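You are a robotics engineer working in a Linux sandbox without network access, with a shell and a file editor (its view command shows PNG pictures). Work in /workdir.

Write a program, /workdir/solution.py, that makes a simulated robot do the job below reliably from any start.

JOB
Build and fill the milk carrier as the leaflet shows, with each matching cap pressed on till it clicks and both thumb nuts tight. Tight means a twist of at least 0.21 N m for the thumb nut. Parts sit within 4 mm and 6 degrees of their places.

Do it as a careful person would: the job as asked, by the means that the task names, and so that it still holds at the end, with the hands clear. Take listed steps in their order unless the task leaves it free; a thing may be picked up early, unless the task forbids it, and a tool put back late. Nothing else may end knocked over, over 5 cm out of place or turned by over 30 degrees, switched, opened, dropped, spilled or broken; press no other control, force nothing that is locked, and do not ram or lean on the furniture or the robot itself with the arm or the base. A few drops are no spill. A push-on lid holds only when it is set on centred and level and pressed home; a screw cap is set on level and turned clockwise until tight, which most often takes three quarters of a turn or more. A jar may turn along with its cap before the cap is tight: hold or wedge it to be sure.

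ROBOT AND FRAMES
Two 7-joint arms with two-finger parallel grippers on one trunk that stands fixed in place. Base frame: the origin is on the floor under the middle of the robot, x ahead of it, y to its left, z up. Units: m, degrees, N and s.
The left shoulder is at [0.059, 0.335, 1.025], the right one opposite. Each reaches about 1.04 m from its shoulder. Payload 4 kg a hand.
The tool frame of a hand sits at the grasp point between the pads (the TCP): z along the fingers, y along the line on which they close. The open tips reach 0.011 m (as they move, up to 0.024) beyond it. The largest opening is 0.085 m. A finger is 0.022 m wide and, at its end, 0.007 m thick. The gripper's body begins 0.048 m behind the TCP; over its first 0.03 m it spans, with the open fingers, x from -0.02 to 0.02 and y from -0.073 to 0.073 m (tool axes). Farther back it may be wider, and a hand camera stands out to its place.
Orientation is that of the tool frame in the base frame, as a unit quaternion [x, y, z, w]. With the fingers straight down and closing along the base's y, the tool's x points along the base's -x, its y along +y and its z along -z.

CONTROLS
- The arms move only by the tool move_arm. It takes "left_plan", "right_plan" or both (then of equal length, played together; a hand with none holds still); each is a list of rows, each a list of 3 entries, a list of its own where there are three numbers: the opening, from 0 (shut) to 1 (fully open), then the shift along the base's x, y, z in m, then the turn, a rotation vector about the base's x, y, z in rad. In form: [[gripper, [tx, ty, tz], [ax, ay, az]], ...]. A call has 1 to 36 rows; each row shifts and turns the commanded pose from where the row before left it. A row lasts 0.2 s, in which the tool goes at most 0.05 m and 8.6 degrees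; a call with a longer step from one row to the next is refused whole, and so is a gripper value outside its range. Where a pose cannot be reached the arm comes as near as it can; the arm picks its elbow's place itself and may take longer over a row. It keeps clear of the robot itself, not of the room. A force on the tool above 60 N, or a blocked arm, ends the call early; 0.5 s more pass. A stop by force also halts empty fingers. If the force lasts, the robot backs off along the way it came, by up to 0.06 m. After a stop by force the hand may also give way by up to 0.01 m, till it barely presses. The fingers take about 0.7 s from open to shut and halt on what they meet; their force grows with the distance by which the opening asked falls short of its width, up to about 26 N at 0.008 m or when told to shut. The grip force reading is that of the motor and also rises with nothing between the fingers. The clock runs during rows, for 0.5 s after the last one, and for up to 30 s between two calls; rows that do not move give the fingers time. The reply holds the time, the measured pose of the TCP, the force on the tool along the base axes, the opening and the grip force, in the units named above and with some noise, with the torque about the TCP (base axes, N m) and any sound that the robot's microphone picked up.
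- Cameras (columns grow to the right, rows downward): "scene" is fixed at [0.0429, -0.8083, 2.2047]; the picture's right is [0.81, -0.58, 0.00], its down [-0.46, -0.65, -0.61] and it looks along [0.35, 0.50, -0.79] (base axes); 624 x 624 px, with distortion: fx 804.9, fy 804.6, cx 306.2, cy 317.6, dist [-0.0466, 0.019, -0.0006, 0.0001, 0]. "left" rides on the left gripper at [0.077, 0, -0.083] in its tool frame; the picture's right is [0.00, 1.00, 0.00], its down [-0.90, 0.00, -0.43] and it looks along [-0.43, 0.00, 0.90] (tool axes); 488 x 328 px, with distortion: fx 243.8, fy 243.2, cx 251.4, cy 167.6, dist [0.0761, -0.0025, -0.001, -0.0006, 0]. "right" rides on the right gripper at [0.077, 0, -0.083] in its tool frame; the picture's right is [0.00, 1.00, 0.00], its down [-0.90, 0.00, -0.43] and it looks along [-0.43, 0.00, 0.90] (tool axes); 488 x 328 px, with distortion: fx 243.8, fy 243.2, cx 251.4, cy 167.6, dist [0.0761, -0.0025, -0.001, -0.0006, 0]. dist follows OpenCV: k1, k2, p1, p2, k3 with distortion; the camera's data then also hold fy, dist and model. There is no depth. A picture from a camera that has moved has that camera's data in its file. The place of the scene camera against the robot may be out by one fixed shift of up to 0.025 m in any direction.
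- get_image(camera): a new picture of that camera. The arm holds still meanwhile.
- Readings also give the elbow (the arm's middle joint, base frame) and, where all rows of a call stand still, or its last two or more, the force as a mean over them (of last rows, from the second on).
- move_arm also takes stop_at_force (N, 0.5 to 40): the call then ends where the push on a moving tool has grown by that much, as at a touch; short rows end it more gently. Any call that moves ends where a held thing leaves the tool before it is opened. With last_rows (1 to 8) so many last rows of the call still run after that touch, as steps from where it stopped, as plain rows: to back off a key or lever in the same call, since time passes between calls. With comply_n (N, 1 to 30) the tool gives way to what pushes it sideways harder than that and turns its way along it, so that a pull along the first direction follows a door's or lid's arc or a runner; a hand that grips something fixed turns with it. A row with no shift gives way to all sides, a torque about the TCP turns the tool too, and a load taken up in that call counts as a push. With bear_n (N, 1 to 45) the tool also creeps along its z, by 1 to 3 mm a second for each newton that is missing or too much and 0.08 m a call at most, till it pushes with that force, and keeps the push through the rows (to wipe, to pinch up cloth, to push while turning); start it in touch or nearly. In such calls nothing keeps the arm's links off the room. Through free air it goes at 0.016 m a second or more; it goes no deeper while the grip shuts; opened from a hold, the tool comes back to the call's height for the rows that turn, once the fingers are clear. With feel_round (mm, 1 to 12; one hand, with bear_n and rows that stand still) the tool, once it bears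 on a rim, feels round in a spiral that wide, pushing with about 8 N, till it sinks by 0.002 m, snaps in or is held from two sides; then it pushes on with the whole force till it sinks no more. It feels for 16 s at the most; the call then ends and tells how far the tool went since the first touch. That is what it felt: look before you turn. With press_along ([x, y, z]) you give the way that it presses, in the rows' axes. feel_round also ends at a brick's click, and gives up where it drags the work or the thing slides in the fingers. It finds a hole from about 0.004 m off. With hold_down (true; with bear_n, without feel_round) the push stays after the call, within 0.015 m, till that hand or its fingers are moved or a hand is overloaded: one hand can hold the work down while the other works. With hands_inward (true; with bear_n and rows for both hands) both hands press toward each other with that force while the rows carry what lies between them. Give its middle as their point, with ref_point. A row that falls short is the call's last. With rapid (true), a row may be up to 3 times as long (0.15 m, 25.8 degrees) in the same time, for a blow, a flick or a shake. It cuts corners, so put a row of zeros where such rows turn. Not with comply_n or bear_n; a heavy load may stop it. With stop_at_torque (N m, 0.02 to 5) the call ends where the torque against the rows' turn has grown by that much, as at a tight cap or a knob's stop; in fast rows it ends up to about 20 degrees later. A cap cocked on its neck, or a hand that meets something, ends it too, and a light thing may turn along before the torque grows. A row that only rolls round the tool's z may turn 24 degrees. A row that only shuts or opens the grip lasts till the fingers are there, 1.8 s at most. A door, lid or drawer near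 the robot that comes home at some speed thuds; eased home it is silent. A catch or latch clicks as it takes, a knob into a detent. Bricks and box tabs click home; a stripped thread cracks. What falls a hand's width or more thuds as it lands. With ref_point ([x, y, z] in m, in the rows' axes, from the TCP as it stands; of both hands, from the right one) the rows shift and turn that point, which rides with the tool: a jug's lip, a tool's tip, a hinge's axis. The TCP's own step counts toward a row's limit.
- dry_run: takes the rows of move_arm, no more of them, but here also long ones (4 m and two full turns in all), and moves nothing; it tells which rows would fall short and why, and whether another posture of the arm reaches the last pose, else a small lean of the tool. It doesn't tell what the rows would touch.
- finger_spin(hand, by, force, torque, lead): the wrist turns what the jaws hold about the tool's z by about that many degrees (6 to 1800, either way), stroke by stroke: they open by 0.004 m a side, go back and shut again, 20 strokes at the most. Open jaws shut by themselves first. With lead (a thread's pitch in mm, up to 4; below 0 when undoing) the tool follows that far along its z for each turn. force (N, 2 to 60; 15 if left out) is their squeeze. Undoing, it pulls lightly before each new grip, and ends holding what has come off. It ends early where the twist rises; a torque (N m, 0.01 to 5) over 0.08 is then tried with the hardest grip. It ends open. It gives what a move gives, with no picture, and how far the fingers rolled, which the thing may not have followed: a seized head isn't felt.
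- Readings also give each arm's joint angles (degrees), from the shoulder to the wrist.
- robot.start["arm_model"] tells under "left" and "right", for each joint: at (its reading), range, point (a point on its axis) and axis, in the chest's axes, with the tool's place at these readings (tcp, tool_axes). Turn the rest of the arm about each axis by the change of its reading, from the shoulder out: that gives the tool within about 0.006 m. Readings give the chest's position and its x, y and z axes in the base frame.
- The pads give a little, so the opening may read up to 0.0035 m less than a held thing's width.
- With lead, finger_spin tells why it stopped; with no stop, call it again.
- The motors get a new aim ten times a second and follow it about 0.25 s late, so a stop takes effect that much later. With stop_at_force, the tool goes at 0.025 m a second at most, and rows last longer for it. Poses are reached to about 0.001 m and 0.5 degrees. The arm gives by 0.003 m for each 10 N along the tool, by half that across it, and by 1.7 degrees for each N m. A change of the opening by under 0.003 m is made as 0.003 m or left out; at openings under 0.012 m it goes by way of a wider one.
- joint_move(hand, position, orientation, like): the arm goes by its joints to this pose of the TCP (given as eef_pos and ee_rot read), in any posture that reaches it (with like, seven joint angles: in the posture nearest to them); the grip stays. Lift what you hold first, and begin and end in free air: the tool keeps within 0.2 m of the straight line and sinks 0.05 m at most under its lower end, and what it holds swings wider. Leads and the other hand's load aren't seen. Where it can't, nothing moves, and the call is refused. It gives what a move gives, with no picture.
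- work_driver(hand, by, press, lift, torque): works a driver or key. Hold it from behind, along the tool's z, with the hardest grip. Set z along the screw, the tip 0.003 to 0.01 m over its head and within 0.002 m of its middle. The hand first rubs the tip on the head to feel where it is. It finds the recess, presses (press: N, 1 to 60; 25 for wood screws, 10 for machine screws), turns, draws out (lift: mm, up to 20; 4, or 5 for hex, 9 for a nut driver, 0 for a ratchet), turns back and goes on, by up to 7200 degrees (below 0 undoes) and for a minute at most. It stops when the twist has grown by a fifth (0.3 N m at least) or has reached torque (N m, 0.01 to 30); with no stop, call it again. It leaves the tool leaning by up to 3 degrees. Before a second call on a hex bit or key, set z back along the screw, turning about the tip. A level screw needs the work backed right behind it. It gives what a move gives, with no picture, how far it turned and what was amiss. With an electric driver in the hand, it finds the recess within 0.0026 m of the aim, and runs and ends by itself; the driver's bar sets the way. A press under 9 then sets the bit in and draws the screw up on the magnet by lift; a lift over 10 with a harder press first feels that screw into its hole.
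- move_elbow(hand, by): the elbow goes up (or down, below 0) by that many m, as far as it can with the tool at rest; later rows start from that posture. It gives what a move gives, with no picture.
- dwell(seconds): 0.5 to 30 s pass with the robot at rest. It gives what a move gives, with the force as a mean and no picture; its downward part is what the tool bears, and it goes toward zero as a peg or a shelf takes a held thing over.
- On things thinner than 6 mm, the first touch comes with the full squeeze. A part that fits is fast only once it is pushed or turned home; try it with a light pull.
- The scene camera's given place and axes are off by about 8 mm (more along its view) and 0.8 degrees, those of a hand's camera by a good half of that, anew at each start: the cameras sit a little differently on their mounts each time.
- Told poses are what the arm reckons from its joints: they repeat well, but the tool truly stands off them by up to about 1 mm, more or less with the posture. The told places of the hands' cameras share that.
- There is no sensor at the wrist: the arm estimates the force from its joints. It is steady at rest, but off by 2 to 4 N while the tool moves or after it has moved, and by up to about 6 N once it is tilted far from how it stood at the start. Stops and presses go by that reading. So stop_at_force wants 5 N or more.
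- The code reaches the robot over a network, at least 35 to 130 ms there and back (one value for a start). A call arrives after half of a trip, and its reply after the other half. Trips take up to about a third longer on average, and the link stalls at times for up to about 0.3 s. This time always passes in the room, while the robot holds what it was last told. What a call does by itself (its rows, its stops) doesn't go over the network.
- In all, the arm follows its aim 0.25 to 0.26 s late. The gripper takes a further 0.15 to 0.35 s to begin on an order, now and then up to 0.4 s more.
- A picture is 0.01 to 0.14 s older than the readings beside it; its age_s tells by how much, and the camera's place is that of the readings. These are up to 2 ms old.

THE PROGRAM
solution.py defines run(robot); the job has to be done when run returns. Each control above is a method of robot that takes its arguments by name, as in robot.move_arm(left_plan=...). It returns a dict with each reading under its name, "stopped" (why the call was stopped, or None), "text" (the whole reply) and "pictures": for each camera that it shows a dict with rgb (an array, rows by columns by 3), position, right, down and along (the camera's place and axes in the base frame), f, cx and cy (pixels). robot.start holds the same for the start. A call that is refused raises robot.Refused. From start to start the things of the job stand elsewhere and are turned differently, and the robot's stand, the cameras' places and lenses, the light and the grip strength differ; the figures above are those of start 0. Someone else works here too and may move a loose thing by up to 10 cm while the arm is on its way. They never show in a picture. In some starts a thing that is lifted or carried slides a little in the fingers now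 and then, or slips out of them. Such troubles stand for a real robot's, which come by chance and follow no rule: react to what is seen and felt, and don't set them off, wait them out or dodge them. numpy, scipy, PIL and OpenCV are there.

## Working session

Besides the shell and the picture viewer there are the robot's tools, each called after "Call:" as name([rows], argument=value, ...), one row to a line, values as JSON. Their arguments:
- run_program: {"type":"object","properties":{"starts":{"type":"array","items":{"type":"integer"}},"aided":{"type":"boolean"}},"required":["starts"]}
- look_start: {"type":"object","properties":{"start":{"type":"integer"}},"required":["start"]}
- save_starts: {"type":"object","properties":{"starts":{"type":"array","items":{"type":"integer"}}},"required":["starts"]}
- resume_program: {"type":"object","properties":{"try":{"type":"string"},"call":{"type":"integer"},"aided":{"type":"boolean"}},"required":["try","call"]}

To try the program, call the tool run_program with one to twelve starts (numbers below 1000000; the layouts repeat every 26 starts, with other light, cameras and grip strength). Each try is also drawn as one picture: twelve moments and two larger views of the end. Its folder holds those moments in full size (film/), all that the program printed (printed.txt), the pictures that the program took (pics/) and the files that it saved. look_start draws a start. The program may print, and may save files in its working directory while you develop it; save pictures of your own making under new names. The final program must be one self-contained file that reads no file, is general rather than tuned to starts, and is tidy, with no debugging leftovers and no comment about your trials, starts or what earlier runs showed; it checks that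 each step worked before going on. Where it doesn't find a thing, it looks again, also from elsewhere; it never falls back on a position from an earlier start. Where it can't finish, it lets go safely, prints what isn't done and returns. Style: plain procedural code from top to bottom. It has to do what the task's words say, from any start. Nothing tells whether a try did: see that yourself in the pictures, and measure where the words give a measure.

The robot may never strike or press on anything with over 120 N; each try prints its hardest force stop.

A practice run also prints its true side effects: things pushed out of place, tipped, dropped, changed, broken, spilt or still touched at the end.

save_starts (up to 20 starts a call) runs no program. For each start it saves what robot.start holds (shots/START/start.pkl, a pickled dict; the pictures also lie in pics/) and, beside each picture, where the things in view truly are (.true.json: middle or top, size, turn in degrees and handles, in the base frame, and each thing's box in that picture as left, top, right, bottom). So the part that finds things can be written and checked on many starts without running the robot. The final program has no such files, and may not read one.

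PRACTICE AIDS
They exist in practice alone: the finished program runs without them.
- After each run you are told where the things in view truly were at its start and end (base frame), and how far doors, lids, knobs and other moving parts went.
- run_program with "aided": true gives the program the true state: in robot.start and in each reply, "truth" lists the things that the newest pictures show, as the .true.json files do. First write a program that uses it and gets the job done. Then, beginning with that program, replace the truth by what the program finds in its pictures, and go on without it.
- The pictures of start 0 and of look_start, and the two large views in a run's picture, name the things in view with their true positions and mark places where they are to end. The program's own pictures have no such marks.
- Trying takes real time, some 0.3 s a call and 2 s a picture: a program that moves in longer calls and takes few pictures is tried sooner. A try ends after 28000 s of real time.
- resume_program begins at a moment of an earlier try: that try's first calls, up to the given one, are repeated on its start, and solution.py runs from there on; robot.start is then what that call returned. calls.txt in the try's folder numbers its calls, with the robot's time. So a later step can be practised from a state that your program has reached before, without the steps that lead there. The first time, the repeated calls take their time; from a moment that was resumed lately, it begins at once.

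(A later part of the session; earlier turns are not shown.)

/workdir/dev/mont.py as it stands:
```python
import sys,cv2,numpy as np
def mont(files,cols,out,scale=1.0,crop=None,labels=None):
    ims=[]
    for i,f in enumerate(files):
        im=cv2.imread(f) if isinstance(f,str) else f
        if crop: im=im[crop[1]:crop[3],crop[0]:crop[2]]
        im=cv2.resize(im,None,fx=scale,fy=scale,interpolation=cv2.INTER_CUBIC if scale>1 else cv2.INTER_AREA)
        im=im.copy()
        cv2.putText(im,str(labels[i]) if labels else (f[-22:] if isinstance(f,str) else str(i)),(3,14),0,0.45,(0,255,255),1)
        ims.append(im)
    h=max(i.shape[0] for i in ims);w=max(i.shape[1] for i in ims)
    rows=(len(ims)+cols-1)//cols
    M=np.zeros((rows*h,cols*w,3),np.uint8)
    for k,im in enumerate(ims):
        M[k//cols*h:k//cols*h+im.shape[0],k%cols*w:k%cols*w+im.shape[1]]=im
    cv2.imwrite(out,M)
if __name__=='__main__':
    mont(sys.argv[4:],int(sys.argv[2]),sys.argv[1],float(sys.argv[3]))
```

View /workdir/dev/m1.png

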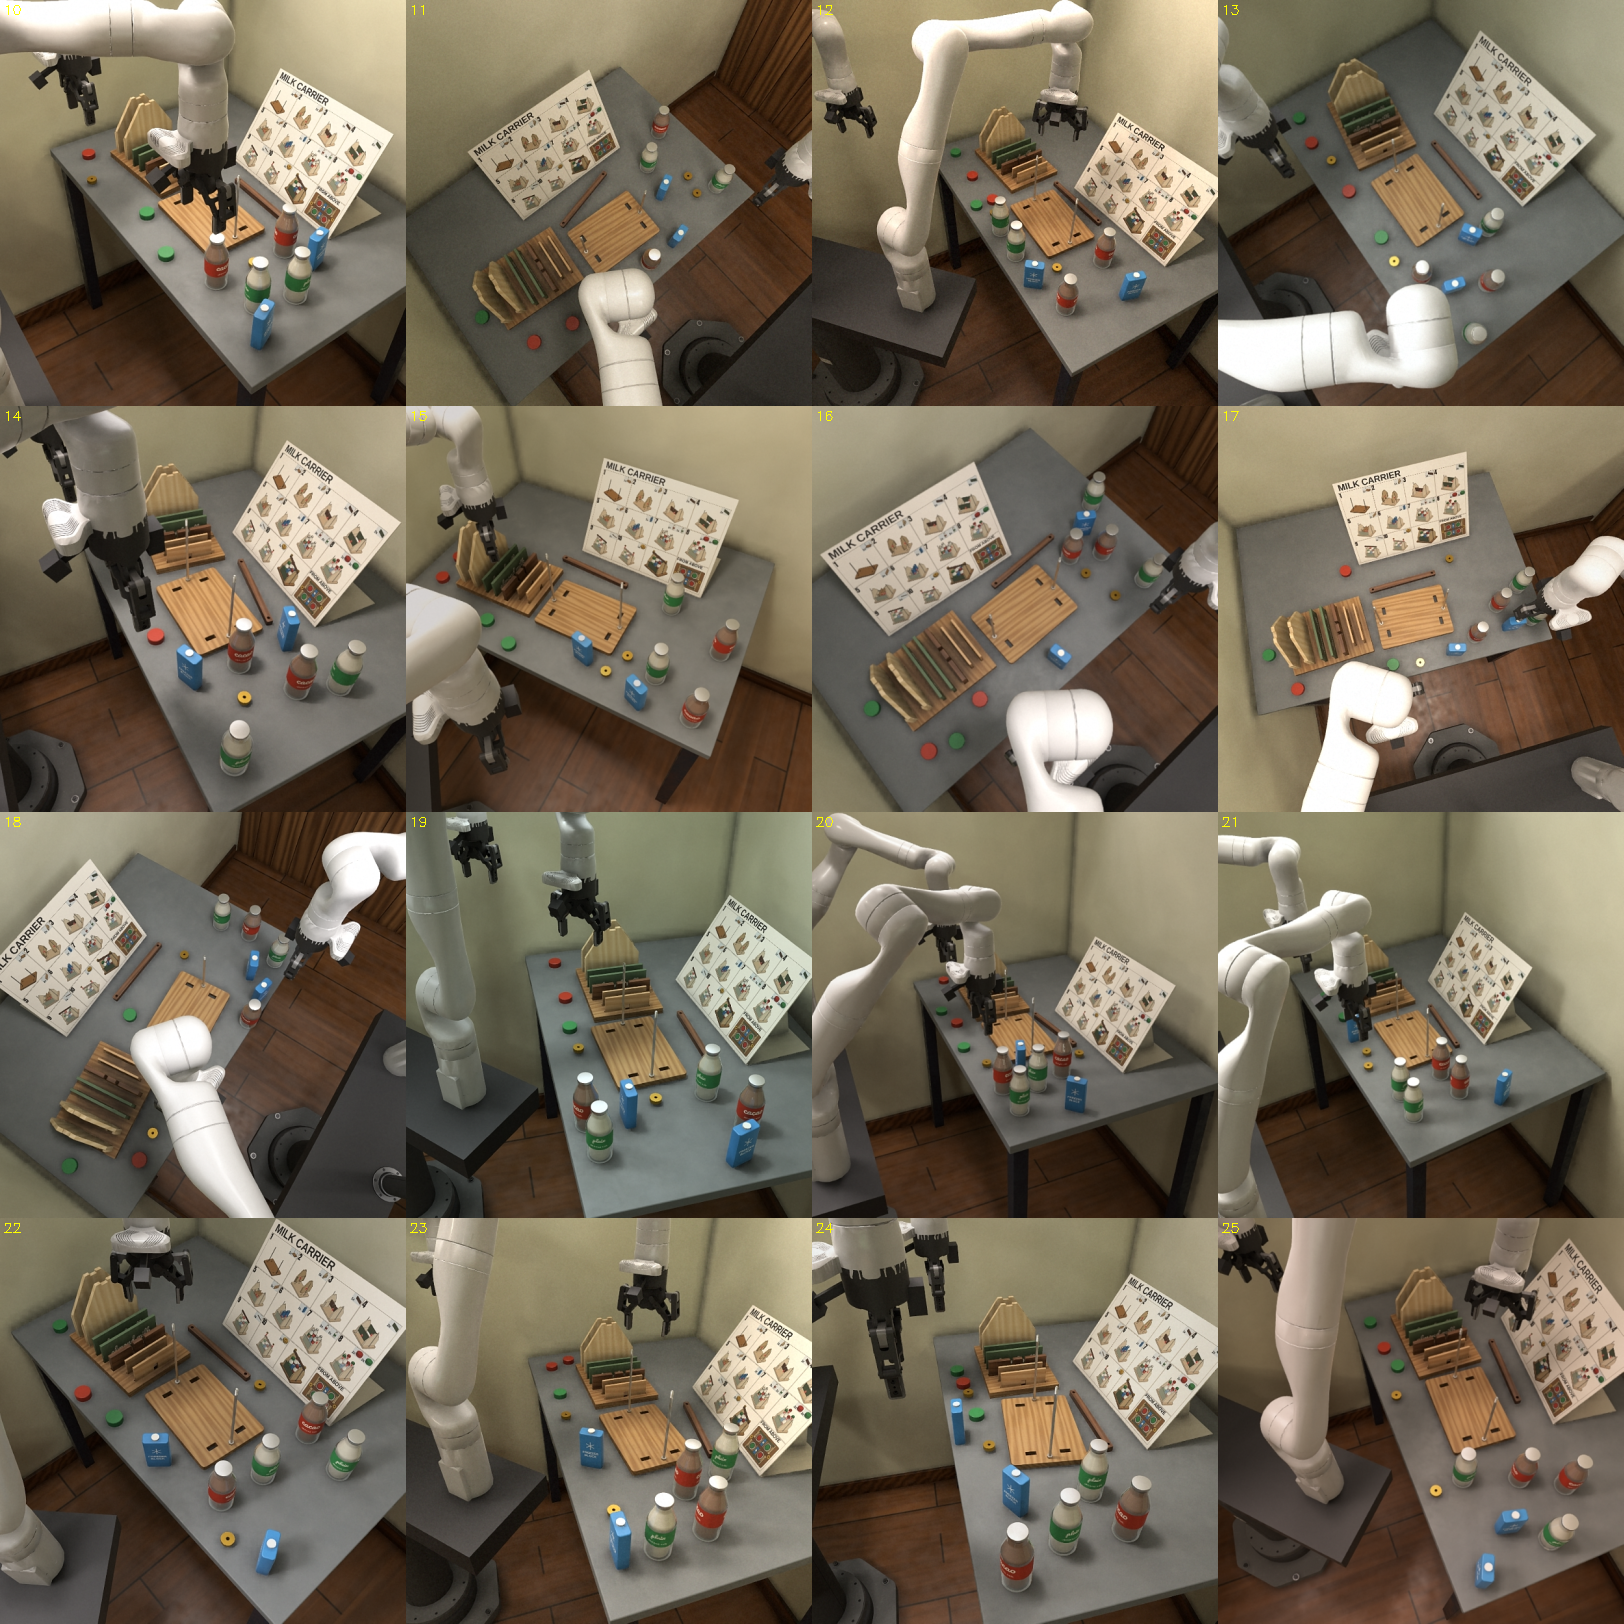

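```bash
cd /workdir; cat > solution.py <<'E'
import numpy as np, cv2, os, pickle, sys
from scipy.spatial.transform import Rotation as Rot
S={}
def down(yaw,pitch=0):
    return Rot.from_euler('z',yaw,degrees=True)*Rot.from_euler('y',-pitch,degrees=True)*Rot.from_quat([0,1,0,0])
def go(robot,h,p,R,g=1.0,**kw):
    r=S['r']
    p0=np.array(r[h+'_eef_pos']);R0=Rot.from_quat(r[h+'_ee_rot'])
    d=np.array(p)-p0;w=(R*R0.inv()).as_rotvec()
    n=int(max(1,np.ceil(np.linalg.norm(d)/0.045),np.ceil(np.degrees(np.linalg.norm(w))/8)))
    rows=[[g,list(d/n),list(w/n)]]*n
    r=robot.move_arm(**{h+'_plan':rows},**kw);S['r']=r
    print(h,np.round(p,4),r[h+'_eef_pos'],r['stopped'],r['clock'],list(r['pictures']))
    return r
def run(robot):
    print(os.getcwd(),os.listdir('.'),sys.version, dir(robot))
    try: print(os.listdir('/workdir'))
    except Exception as e: print(e)
    S['r']=robot.start
    print(robot.start.get('truth'))
    r=go(robot,'left',[0.6,0.1,1.1],down(0))
    print(r['text'])
    r=robot.get_image(camera='left');print(r['text'],r.keys())
    go(robot,'left',[0.8,0.05,1.08],down(0,35))
    robot.get_image(camera='left')
    go(robot,'left',[0.88,0.05,1.05],down(0,35))
    robot.get_image(camera='left')
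    robot.get_image(camera='scene')
E
```

```text
(no output)
```

Call:
run_program(starts=[0], aided=true)

```text
start 0: the program ran to its end; ended at 5 s after 7 calls; force stops 0; side effects: none; picture: runs/003_start0/film.png
truly, at the start (base frame, m): carrier floor middle [0.697, 0.019, 0.844], turned -92.0 degrees; end board middle [0.756, 0.425, 0.835], turned -91.0 degrees; side board middle [0.753, 0.334, 0.78], turned -1.0 degrees; short divider middle [0.751, 0.228, 0.775], turned -91.0 degrees; freezer block middle [0.607, -0.35, 0.792], turned 117.0 degrees; end board middle [0.754, 0.377, 0.835], turned -91.0 degrees; side board middle [0.752, 0.3, 0.78], turned -1.0 degrees; short divider middle [0.75, 0.196, 0.775], turned -91.0 degrees; freezer block middle [0.765, -0.275, 0.792], turned -89.0 degrees; long divider middle [0.751, 0.264, 0.775], turned -1.0 degrees; handle bar middle [0.826, 0.037, 0.748], turned -89.0 degrees; plain milk bottle middle [0.693, -0.352, 0.81], turned 51.0 degrees; cacao milk bottle middle [0.706, -0.207, 0.81], turned 111.0 degrees; cacao milk bottle middle [0.617, -0.241, 0.81], turned 54.0 degrees; plain milk bottle middle [0.804, -0.158, 0.81], turned -90.0 degrees; thumb nut middle [0.549, -0.106, 0.748], turned -88.0 degrees
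truly, at the end (base frame, m): carrier floor middle [0.697, 0.019, 0.844], turned -92.0 degrees; end board middle [0.756, 0.425, 0.835], turned -91.0 degrees; side board middle [0.753, 0.334, 0.78], turned -1.0 degrees; short divider middle [0.751, 0.228, 0.775], turned -91.0 degrees; freezer block middle [0.607, -0.35, 0.792], turned 117.0 degrees; end board middle [0.754, 0.377, 0.835], turned -91.0 degrees; side board middle [0.752, 0.3, 0.78], turned -1.0 degrees; short divider middle [0.75, 0.196, 0.775], turned -91.0 degrees; freezer block middle [0.765, -0.275, 0.792], turned -89.0 degrees; long divider middle [0.751, 0.264, 0.775], turned -1.0 degrees; handle bar middle [0.826, 0.037, 0.748], turned -89.0 degrees; plain milk bottle middle [0.693, -0.352, 0.81], turned 51.0 degrees; cacao milk bottle middle [0.706, -0.207, 0.81], turned 111.0 degrees; cacao milk bottle middle [0.617, -0.241, 0.81], turned 54.0 degrees; plain milk bottle middle [0.804, -0.158, 0.81], turned -90.0 degrees; thumb nut middle [0.549, -0.106, 0.748], turned -88.0 degrees
'yaw': -91.0, 'tilt': 0, 'foot_top_z': [0.746, 0.924]}, {'name': 'side board', 'centre': [0.752, 0.3, 0.78], 'size': [0.171, 0.008, 0.07], 'yaw': -1.0, 'tilt': 0, 'foot_top_z': [0.745, 0.815]}, {'name': 'short divider', 'centre': [0.75, 0.196, 0.775], 'size': [0.006, 0.128, 0.06], 'yaw': -91.0, 'tilt': 0, 'foot_top_z': [0.745, 0.805]}, {'name': 'freezer block', 'centre': [0.765, -0.275, 0.792], 'size': [0.026, 0.054, 0.104], 'yaw': -89.0, 'tilt': 0, 'foot_top_z': [0.74, 0.844]}, {'name': 'long divider', 'centre': [0.751, 0.264, 0.775], 'size': [0.171, 0.012, 0.06], 'yaw': -1.0, 'tilt': 0, 'foot_top_z': [0.745, 0.805]}, {'name': 'handle bar', 'centre': [0.826, 0.037, 0.748], 'size': [0.24, 0.017, 0.016], 'yaw': -89.0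, 'tilt': 0, 'foot_top_z': [0.74, 0.756]}, {'name': 'plain milk bottle', 'centre': [0.693, -0.352, 0.81], 'size': [0.054, 0.054, 0.14], 'yaw': 51.0, 'tilt': 0, 'foot_top_z': [0.74, 0.88]}, {'name': 'cacao milk bottle', 'centre': [0.706, -0.207, 0.81], 'size': [0.054, 0.054, 0.14], 'yaw': 111.0, 'tilt': 0, 'foot_top_z': [0.74, 0.88]}, {'name': 'cacao milk bottle', 'centre': [0.617, -0.241, 0.81], 'size': [0.054, 0.054, 0.14], 'yaw': 54.0, 'tilt': 0, 'foot_top_z': [0.74, 0.88]}, {'name': 'plain milk bottle', 'centre': [0.804, -0.158, 0.81], 'size': [0.054, 0.054, 0.14], 'yaw': -90.0, 'tilt': 0, 'foot_top_z': [0.74, 0.88]}, {'name': 'thumb nut', 'centre': [0.549, -0.106, 0.748], 'size': [0.028, 0.028, 0.016], 'yaw': -88.0, 'tilt': 0, 'foot_top_z': [0.74, 0.756]}]
left [0.6 0.1 1.1] [0.5994, 0.1009, 1.1001] None 1.5 []
clock: 1.5
left_eef_pos: [0.5994, 0.1009, 1.1001]
left_ee_rot: [0.0, 1.0, -0.001, -0.001]
left_ft_force: [0.3, -0.1, 0.0]
left_ft_torque: [0.12, 0.01, 0.14]
left_opening: 0.0853
left_grasp_force: 0.1
left_joint angles: [12.6, 45.2, -37.1, 34.1, 26.2, 105.4, 146.8]
left_elbow: [0.3501, 0.272, 1.3242]
right_eef_pos: [0.4528, -0.3013, 1.0479]
right_ee_rot: [0.001, 1.0, 0.0, 0.001]
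right_ft_force: [-0.4, 0.3, 0.3]
right_ft_torque: [0.11, 0.03, -0.15]
right_opening: 0.0853
right_grasp_force: 0.1
right_joint angles: [-46.2, 36.8, -87.3, 90.7, 36.8, 87.8, 137.8]
right_elbow: [0.2229, -0.516, 1.3657]
left joints allow a turn about the tool's z of: [30.0, -340.0]
chest position: [-0.0001, 0.0, 1.0247]
chest axes: [[1.0, 0.0, 0.0], [0.0, 1.0, 0.0], [0.0, 0.0, 1.0]]
taken dict_keys(['stopped', 'text', 'taken', 'truth', 'pictures'])
left [0.8  0.05 1.08] [0.8001, 0.049, 1.079] None 3.5 []
left [0.88 0.05 1.05] [0.8538, 0.0503, 1.059] None 5.2 []
```

```bash
cd /workdir; ls -R runs; head -c 1500 runs/003_start0/printed.txt; cat runs/003_start0/calls.txt; python3 dev/mont.py dev/m1.png 2 1.6 runs/003_start0/pics/*left.png
```

```text
runs:
003_start0

runs/003_start0:
calls.txt
film
film.png
pics
printed.txt
solution.py

runs/003_start0/film:
00_0s.png
01_0s.png
02_5s.png
03_5s.png
04_5s.png
05_5s.png
06_5s.png
07_5s.png
08_5s.png
09_5s.png
10_5s.png
11_5s.png

runs/003_start0/pics:
000_left.json
000_left.png
000_right.json
000_right.png
000_scene.json
000_scene.png
002_left.json
002_left.png
004_left.json
004_left.png
007_left.json
007_left.png
008_scene.json
008_scene.png
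/workdir/runs/003_start0 ['.link', 'solution.py', 'printed.txt', 'pics'] 3.13.15 (main, Aug  5 2026, 12:25:43) [GCC 15.3.0] ['Refused', '__class__', '__delattr__', '__dict__', '__dir__', '__doc__', '__eq__', '__firstlineno__', '__format__', '__ge__', '__getattr__', '__getattribute__', '__getstate__', '__gt__', '__hash__', '__init__', '__init_subclass__', '__le__', '__lt__', '__module__', '__ne__', '__new__', '__reduce__', '__reduce_ex__', '__repr__', '__setattr__', '__sizeof__', '__static_attributes__', '__str__', '__subclasshook__', '__weakref__', '_answer', '_n', 'start']
['shots', 'solution.py', 'dev', 'pics', 'start0', 'runs']
[{'name': 'carrier floor', 'centre': [0.697, 0.019, 0.844], 'size': [0.248, 0.176, 0.209], 'yaw': -92.0, 'tilt': 0, 'foot_top_z': [0.74, 0.949]}, {'name': 'end board', 'centre': [0.756, 0.425, 0.835], 'size': [0.016, 0.166, 0.178], 'yaw': -91.0, 'tilt': 0, 'foot_top_z': [0.746, 0.924]}, {'name': 'side board', 'centre': [0.753, 0.334, 0.78], 'size': [0.171, 0.008, 0.07], 'yaw': -1.0, 'tilt': 0, 'foot_top_z': [0.745, 0.815]}, {'name': 'short divider', 'centre': [0.751, 0.228, 0.775], 'size': [0.006, 0.128, 0.06], 'yaw': -91.0, 'tilt': 0, 'foot_top_z': [0.745, 0.805]}, {'name': 'freezer block', 'centre': [0.607, -0.35, 0.792], 'size': [0.026, 0.054, 0.104], 'yaw': 117.0, 'tilt': 0, 'foot_top_z': [0.74, 0.844]}, {'name': 'end board', 'centre': [0.754, 0.377, 0.835], 'size': [0.016, 0.166, 0.178], 'yaw': -91.0, 'tilt': 0, 'foot_top_z': [0.746, 0.924]}, {1 1.5 s move_arm
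2 1.6 s get_image
3 3.5 s move_arm
4 3.5 s get_image
5 5.2 s move_arm
6 5.3 s get_image
7 5.4 s get_image
```

View /workdir/dev/m1.png

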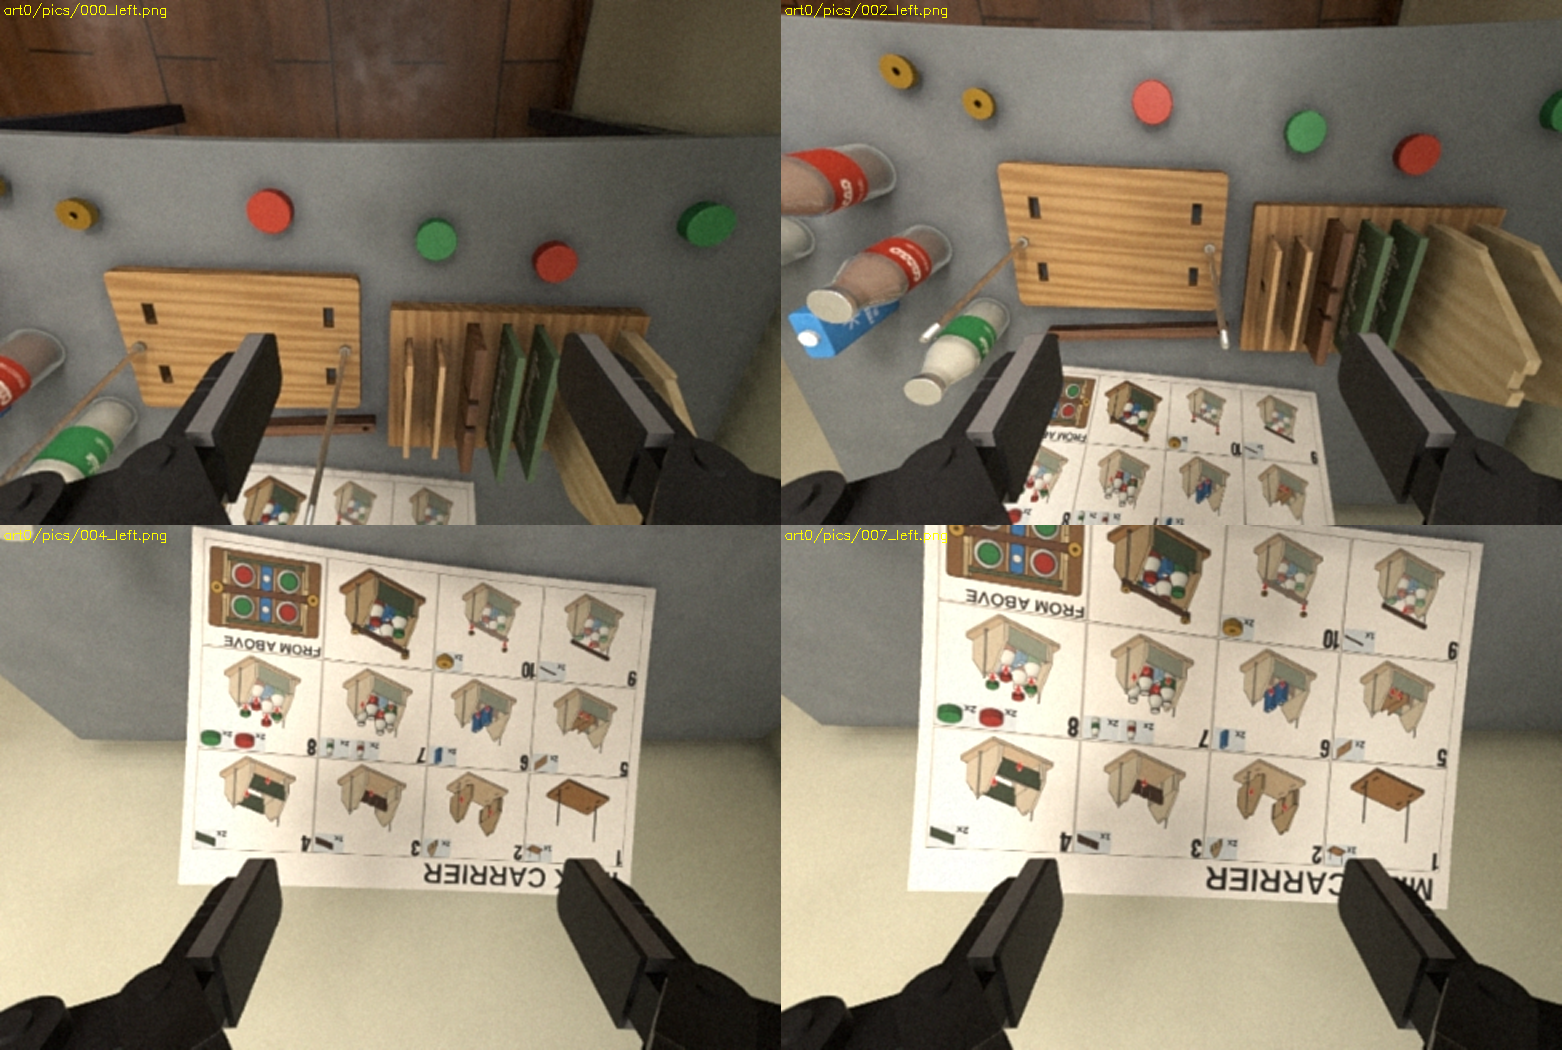

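```bash
cd /workdir; cat > dev/lib.py <<'E'
import numpy as np, cv2, json, pickle, glob, os
from scipy.spatial.transform import Rotation as Rot
from scipy.optimize import least_squares
np.set_printoptions(precision=4,suppress=True,linewidth=160)
def load(png):
    d=json.load(open(png[:-4]+'.json'))
    for k in ('position','right','down','along','dist'): d[k]=np.array(d[k],float)
    d['rgb']=cv2.imread(png)[:,:,::-1].copy()
    return d
def Rof(c): return np.array([c['right'],c['down'],c['along']]).T
def K(c): return np.array([[c['f'],0,c['cx']],[0,c['fy'],c['cy']],[0,0,1]])
def proj(c,P):
    P=np.atleast_2d(np.array(P,float));q=(P-c['position'])@Rof(c)
    x=q[:,0]/q[:,2];y=q[:,1]/q[:,2];r=x*x+y*y;k1,k2,p1,p2,k3=c['dist']
    s=1+k1*r+k2*r*r+k3*r**3
    return np.stack([c['f']*(x*s+2*p1*x*y+p2*(r+2*x*x))+c['cx'],c['fy']*(y*s+p1*(r+2*y*y)+2*p2*x*y)+c['cy']],1)
def rays(c,uv):
    uv=np.array(uv,float).reshape(-1,1,2)
    n=cv2.undistortPointsIter(uv,K(c),c['dist'],None,None,(3,30,1e-8)).reshape(-1,2)
    d=np.c_[n,np.ones(len(n))]@Rof(c).T
    return d/np.linalg.norm(d,axis=1)[:,None]
def onz(c,uv,z):
    d=rays(c,uv);return c['position']+d*((z-c['position'][2])/d[:,2])[:,None]
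def tri(cs,uvs):
    A=np.zeros((3,3));b=np.zeros(3)
    for c,uv in zip(cs,uvs):
        d=rays(c,uv)[0];M=np.eye(3)-np.outer(d,d);A+=M;b+=M@c['position']
    return np.linalg.solve(A,b)
def ortho(c,o,ex,ey,w,h,res):
    u,v=np.meshgrid(np.arange(int(w/res))*res,np.arange(int(h/res))*res)
    P=np.array(o)+u[...,None]*np.array(ex)+v[...,None]*np.array(ey)
    uv=proj(c,P.reshape(-1,3)).reshape(u.shape+(2,)).astype(np.float32)
    return cv2.remap(c['rgb'],uv[...,0],uv[...,1],cv2.INTER_CUBIC)
def tool(yaw,pitch=0,roll=0):
    """fingers lean toward heading yaw by pitch; roll about own z"""
    return Rot.from_euler('z',yaw,degrees=True)*Rot.from_euler('y',-pitch,degrees=True)*Rot.from_quat([0,1,0,0])*Rot.from_euler('z',roll,degrees=True)
CAMP=np.array([0.077,0,-0.083]);CAMA=np.array([-0.4314,0,0.9021])
class Dev:
    def __init__(s,robot): s.robot=robot;s.r=robot.start;s.g={'left':1.0,'right':1.0};s.shots=[]
    def pose(s,h): return np.array(s.r[h+'_eef_pos']),Rot.from_quat(s.r[h+'_ee_rot'])
    def go(s,h,p,R,g=None,step=0.045,quiet=False,**kw):
        if g is not None: s.g[h]=g
        p0,R0=s.pose(h)
        d=np.array(p)-p0;w=(R*R0.inv()).as_rotvec()
        n=int(max(1,np.ceil(np.linalg.norm(d)/step),np.ceil(np.degrees(np.linalg.norm(w))/8)))
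        rows=[[s.g[h],list(d/n),list(w/n)]]*n
        for i in range(0,n,36):
            s.r=r=s.robot.move_arm(**{h+'_plan':rows[i:i+36]},**kw)
            if r['stopped']: break
        p1,R1=s.pose(h)
        if not quiet: print(h,np.round(p,4),'err',np.round((p1-p)*1000,1),round(np.degrees((R1*R.inv()).magnitude()),1),r['stopped'],r['clock'],'j',r[h+'_joint angles'])
        return r
    def jgo(s,h,p,R,**kw):
        s.r=r=s.robot.joint_move(hand=h,position=list(p),orientation=list(R.as_quat()),**kw)
        p1,R1=s.pose(h)
        print('J',h,np.round(p,4),'err',np.round((p1-p)*1000,1),round(np.degrees((R1*R.inv()).magnitude()),1),r['stopped'],r['clock'],'j',r[h+'_joint angles'])
    def camgo(s,h,target,R,dist,**kw):
        c=np.array(target)-R.apply(CAMA)*dist
        return s.go(h,c-R.apply(CAMP),R,**kw)
    def shot(s,h):
        r=s.robot.get_image(camera=h);c=r['pictures'][h]
        c=dict(c);c['cam']=h
        if h!='scene': c['tcp']=s.r[h+'_eef_pos'];c['quat']=s.r[h+'_ee_rot'];c['opening']=s.r[h+'_opening'];c['joints']=s.r[h+'_joint angles']
        s.shots.append(c);pickle.dump(s.shots,open('shots.pkl','wb'))
        return c
E
python3 - <<'E'
import sys; sys.path.insert(0,'dev')
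from lib import *
a=load('runs/003_start0/pics/004_left.png');s=load('runs/003_start0/pics/008_scene.png')
for u,v in [((655/1.6,(588-525)/1.6),(336,210)),((193/1.6,(527-525)/1.6),(430,328)),((179/1.6,(884-525)/1.6),(508,226)),((630/1.6,(895-525)/1.6),(395,108))]:
    print(tri([a,s],[u,v]))
E
```

```text
[0.802  0.1557 0.9623]
[ 0.8686 -0.106   0.7841]
[ 1.0263 -0.1288  1.017 ]
[1.1098 0.3069 0.9996]
```

```bash
cd /workdir; python3 - <<'E'
import sys; sys.path.insert(0,'dev')
from lib import *
a=load('runs/003_start0/pics/004_left.png');s=load('runs/003_start0/pics/008_scene.png');b=load('runs/003_start0/pics/007_left.png');c=load('runs/003_start0/pics/002_left.png')
print(onz(a,[(655/1.6,(588-525)/1.6),(193/1.6,(527-525)/1.6)],0.742))
print(onz(s,[(336,210),(430,328)],0.742))
print(tri([a,c],[(655/1.6,(588-525)/1.6),((1314-781)/1.6,392/1.6)]))
print(tri([a,b],[(179/1.6,(884-525)/1.6),((908-781)/1.6,(890-525)/1.6)]))
print(tri([a,b],[(630/1.6,(895-525)/1.6),((1447-781)/1.6,(908-525)/1.6)]))
print(a['position'],a['along'])
E
```

```text
[[ 0.9359  0.2924  0.742 ]
 [ 0.8806 -0.1236  0.742 ]]
[[ 0.9549  0.3412  0.742 ]
 [ 0.9038 -0.0835  0.742 ]]
[0.9345 0.291  0.7416]
[ 1.0284 -0.1419  1.0033]
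[1.0866 0.2749 0.9999]
[0.69   0.0497 1.1031] [ 0.8735  0.0006 -0.4868]
```

```bash
cd /workdir; cat > solution.py <<'E'
import sys; sys.path.insert(0,'/workdir/dev')
from lib import *
def run(robot):
    D=Dev(robot)
    bl=np.array([0.935,0.291,0.742]);br=np.array([0.881,-0.124,0.742]);tl=np.array([1.0866,0.2749,1.0])
    def L(u,v): return bl+u*(br-bl)+v*(tl-bl)
    D.go('left',[0.6,0.25,1.1],tool(0))
    D.go('left',[0.65,0.25,1.1],tool(0,30,-90))
    D.go('left',[0.75,0.25,1.1],tool(-7,60,-180))
    for u,v,p in [(0.2,0.72,85),(0.5,0.72,85),(0.8,0.72,85),(0.8,0.45,70),(0.5,0.45,70),(0.2,0.45,70),(0.2,0.18,55),(0.5,0.18,55),(0.8,0.18,55)]:
        D.camgo('left',L(u,v),tool(-7-u*15,p,-180),0.165)
        D.shot('left')
E
```

```text
(no output)
```

Call:
run_program(starts=[0])

```text
start 0: the program ran to its end; ended at 22 s after 21 calls; force stops 0; side effects: carry floor is still touched; picture: runs/004_start0/film.png
truly, at the start (base frame, m): carrier floor middle [0.697, 0.019, 0.844], turned -92.0 degrees; end board middle [0.756, 0.425, 0.835], turned -91.0 degrees; side board middle [0.753, 0.334, 0.78], turned -1.0 degrees; short divider middle [0.751, 0.228, 0.775], turned -91.0 degrees; freezer block middle [0.607, -0.35, 0.792], turned 117.0 degrees; end board middle [0.754, 0.377, 0.835], turned -91.0 degrees; side board middle [0.752, 0.3, 0.78], turned -1.0 degrees; short divider middle [0.75, 0.196, 0.775], turned -91.0 degrees; freezer block middle [0.765, -0.275, 0.792], turned -89.0 degrees; long divider middle [0.751, 0.264, 0.775], turned -1.0 degrees; handle bar middle [0.826, 0.037, 0.748], turned -89.0 degrees; plain milk bottle middle [0.693, -0.352, 0.81], turned 51.0 degrees; cacao milk bottle middle [0.706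, -0.207, 0.81], turned 111.0 degrees; cacao milk bottle middle [0.617, -0.241, 0.81], turned 54.0 degrees; plain milk bottle middle [0.804, -0.158, 0.81], turned -90.0 degrees; thumb nut middle [0.549, -0.106, 0.748], turned -88.0 degrees
truly, at the end (base frame, m): carrier floor middle [0.667, -0.088, 0.844], turned -80.0 degrees; end board middle [0.756, 0.425, 0.835], turned -91.0 degrees; side board middle [0.753, 0.334, 0.78], turned -1.0 degrees; short divider middle [0.751, 0.228, 0.775], turned -91.0 degrees; freezer block middle [0.607, -0.35, 0.792], turned 117.0 degrees; end board middle [0.754, 0.377, 0.835], turned -91.0 degrees; side board middle [0.752, 0.3, 0.78], turned -1.0 degrees; short divider middle [0.75, 0.196, 0.775], turned -91.0 degrees; freezer block middle [0.765, -0.275, 0.792], turned -89.0 degrees; long divider middle [0.751, 0.264, 0.775], turned -1.0 degrees; handle bar middle [0.826, 0.037, 0.748], turned -89.0 degrees; plain milk bottle middle [0.693, -0.352, 0.81], turned 51.0 degrees; cacao milk bottle middle [0.706, -0.234, 0.81], turned 108.0 degrees; cacao milk bottle middle [0.618, -0.25, 0.81], turned 56.0 degrees; plain milk bottle middle [0.805, -0.159, 0.81], turned -88.0 degrees; thumb nut middle [0.549, -0.106, 0.748], turned -88.0 degrees
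left [0.6  0.25 1.1 ] err [-0.7  0.6  0.6] 0.3 None 1.3 j [-9.1, 39.1, -44.1, 48.9, 26.2, 99.7, 157.1]
left [0.65 0.25 1.1 ] err [-0.2  0.5  0.2] 0.5 None 4.2 j [-6.8, 20.6, -24.8, 80.8, 19.7, 52.6, 67.0]
left [0.75 0.25 1.1 ] err [ 0.1  0.4 -0.6] 0.4 None 7.3 j [3.5, 22.0, -3.3, 98.7, -8.6, -0.5, 10.0]
left [0.9683 0.2079 0.9277] err [ 0.  -0.2  0.9] 0.2 None 9.4 j [1.1, 68.9, -11.3, 67.7, 5.6, -40.5, 6.8]
left [0.9532 0.0885 0.9277] err [-0.5  1.7 -1.1] 0.4 None 10.7 j [10.5, 69.8, -10.7, 65.4, -1.6, -39.9, 11.5]
left [ 0.9385 -0.0311  0.9277] err [ 5.8 13.4  8.8] 1.3 stopped in row 3 (left hand): the arm was blocked (hand on something outside); the commanded pose is now the measured one 12.2 j [18.6, 72.3, -10.4, 57.5, -6.8, -36.5, 14.7]
left [ 0.8996 -0.0275  0.8752] err [0.3 1.2 0.6] 0.5 None 13.5 j [21.9, 67.3, -6.1, 64.6, -17.1, -23.6, 19.6]
left [0.9144 0.0922 0.8752] err [-1.  -1.  -1.1] 0.5 None 15.0 j [11.3, 64.7, -9.6, 71.8, -8.6, -26.3, 15.6]
left [0.9295 0.2118 0.8752] err [ 0.9 -1.4  1.1] 0.2 None 17.1 j [0.1, 64.3, -12.7, 73.9, 0.6, -27.2, 11.9]
left [0.8951 0.215  0.8214] err [ 0.   0.4 -2.3] 0.3 None 19.0 j [2.8, 62.4, -7.8, 73.8, -5.2, -10.8, 12.5]
left [0.8798 0.0949 0.8214] err [-0.1  2.1  1.6] 0.1 None 21.1 j [16.1, 62.5, -0.6, 71.7, -11.8, -9.5, 11.0]
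left [ 0.8649 -0.0253  0.8214] err [3.6 5.1 6. ] 0.6 None 22.4 j [29.0, 65.4, 8.3, 63.8, -18.3, -4.3, 8.4]
```

```bash
cd /workdir; python3 - <<'E'
import sys; sys.path.insert(0,'dev')
from lib import *
from mont import mont
S=pickle.load(open('runs/004_start0/shots.pkl','rb'))
ims=[cv2.resize(s['rgb'][:250,70:430,::-1],None,fx=1.5,fy=1.5,interpolation=cv2.INTER_CUBIC) for s in S]
mont([ims[i] for i in (0,1,2,5,4,3,6,7,8)],3,'dev/m1.png')
E
```

```text
(no output)
```

View /workdir/dev/m1.png

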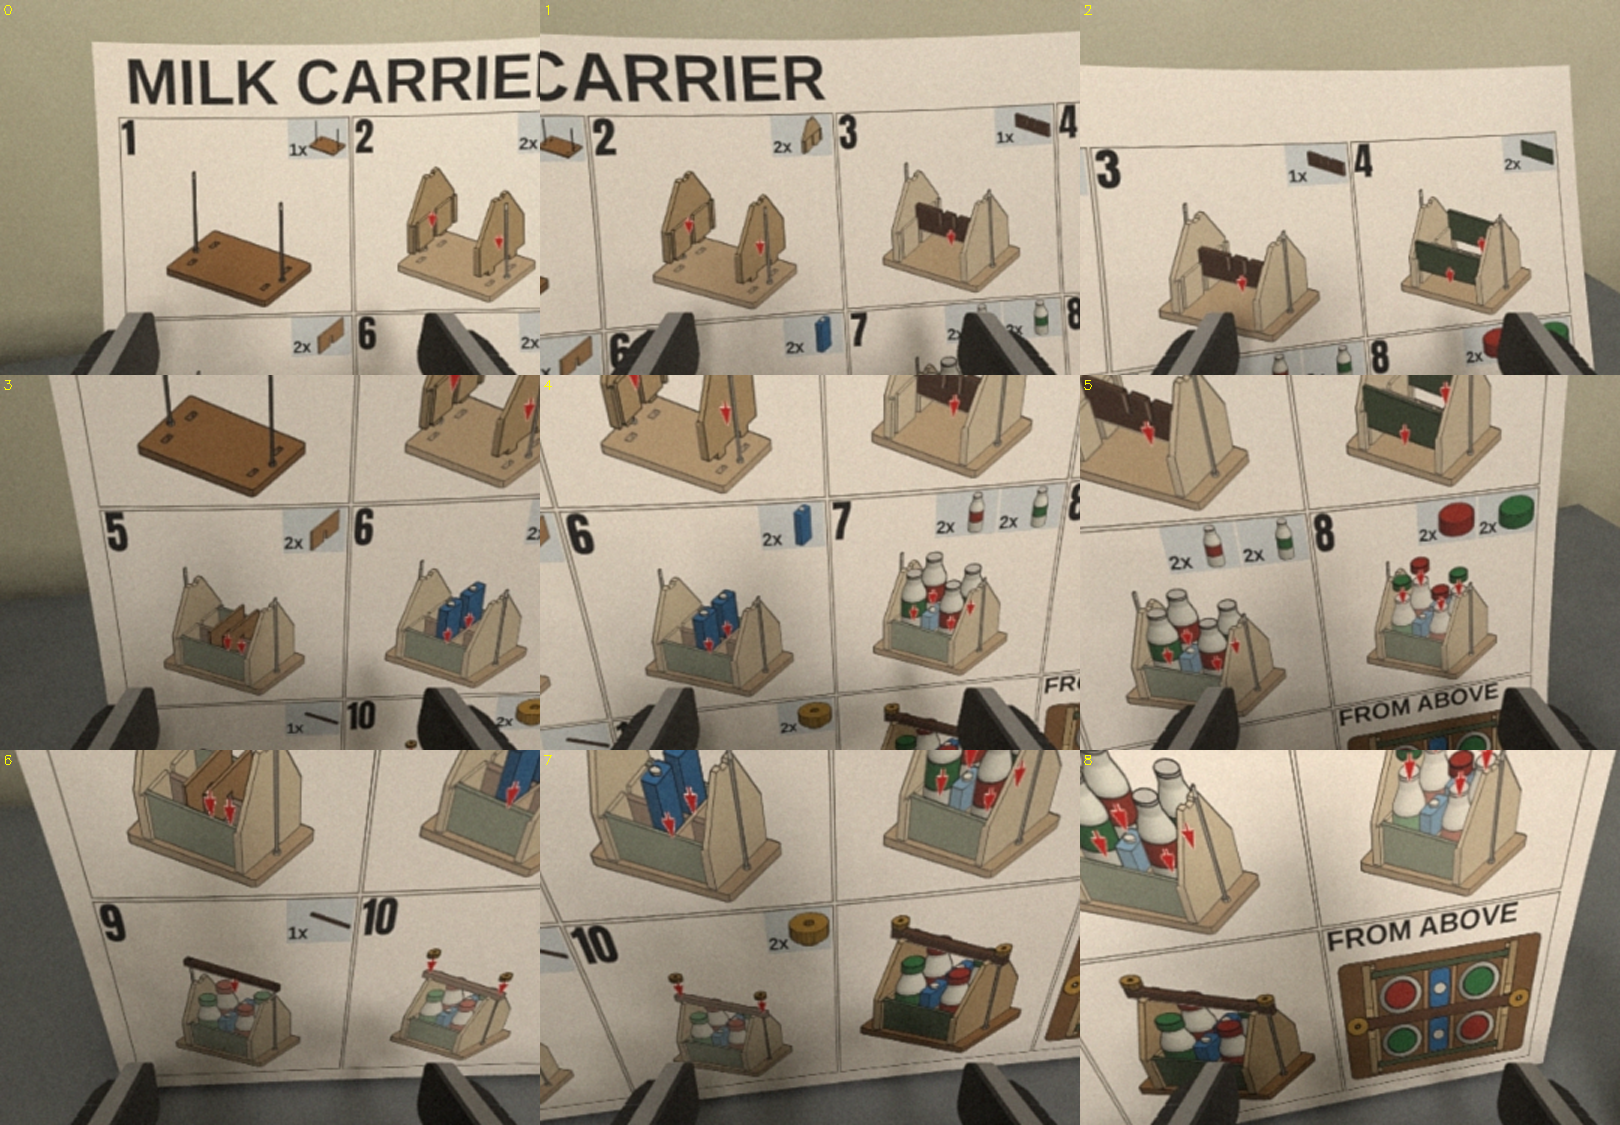

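```bash
cd /workdir; python3 - <<'E'
import sys; sys.path.insert(0,'dev')
from lib import *
from mont import mont
ims=[]
for s in range(26):
    c=load(f'shots/{s}/pics/000_scene.png')
    T=json.load(open(f'shots/{s}/pics/000_scene.true.json'))['things']
    fl=[t for t in T if t['name']=='carrier floor'][0]
    yaw=np.radians(round((fl['yaw']+90)/45)*45)
    ex=np.array([np.cos(yaw),np.sin(yaw),0]);ey=np.array([-ex[1],ex[0],0])
    o=np.array(fl['centre']);o[2]=0.742
    up=ex*0.5+np.array([0,0,0.866])
    ims.append(ortho(c,o+ex*0.22+up*0.22+ey*0.05,-ey,-up,0.36,0.3,0.0014)[:,:,::-1])
mont(ims,6,'dev/m1.png')
E
cat > solution.py <<'E'
import sys; sys.path.insert(0,'/workdir/dev')
from lib import *
def run(robot):
    D=Dev(robot)
    D.go('right',[0.4,-0.45,1.1],tool(0))
    D.go('left',[0.55,0.3,1.1],tool(0))
    D.go('left',[0.6,0.3,1.08],tool(0,15,-90))
    D.go('left',[0.65,0.3,1.08],tool(0,25.6,-180))
    for t,R,d in [([0.75,0.40,0.85],tool(0,25.6,-180),0.24),([0.75,0.36,0.85],tool(0,25.6,-180),0.24),([0.75,0.31,0.80],tool(0,25.6,-180),0.27),([0.75,0.26,0.80],tool(0,25.6,-180),0.18),([0.75,0.21,0.80],tool(0,25.6,-180),0.17),
       ([0.75,0.21,0.80],tool(0,25.6,-180),0.33),([0.70,0.12,0.75],tool(0,25.6,-180),0.37),([0.70,0.02,0.75],tool(-15,25.6,-180),0.37)]:
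        D.camgo('left',t,R,d);D.shot('left')
    D.go('left',[0.55,0.3,1.1],tool(0,25.6,-180))
    # side views of the rack from the robot's side
    for t,R,d in [([0.68,0.40,0.82],tool(0,60,-180),0.30),([0.68,0.40,0.82],tool(0,60,-180),0.2),([0.68,0.3,0.79],tool(0,60,-180),0.19),([0.68,0.22,0.79],tool(0,60,-180),0.19)]:
        D.camgo('left',t,R,d);D.shot('left')
    D.go('left',[0.5,0.4,1.1],tool(0,25.6,-180))
    D.go('right',[0.5,-0.3,1.12],tool(0,0,90))
    D.go('right',[0.5,-0.2,1.12],tool(20,25.6,180))
    for t,R,d in [([0.70,0.02,0.75],tool(20,25.6,180),0.37),([0.75,0.3,0.80],tool(60,55,180),0.4),([0.75,0.37,0.83],tool(60,65,180),0.33)]:
        D.camgo('right',t,R,d);D.shot('right')
E
```

```text
(no output)
```

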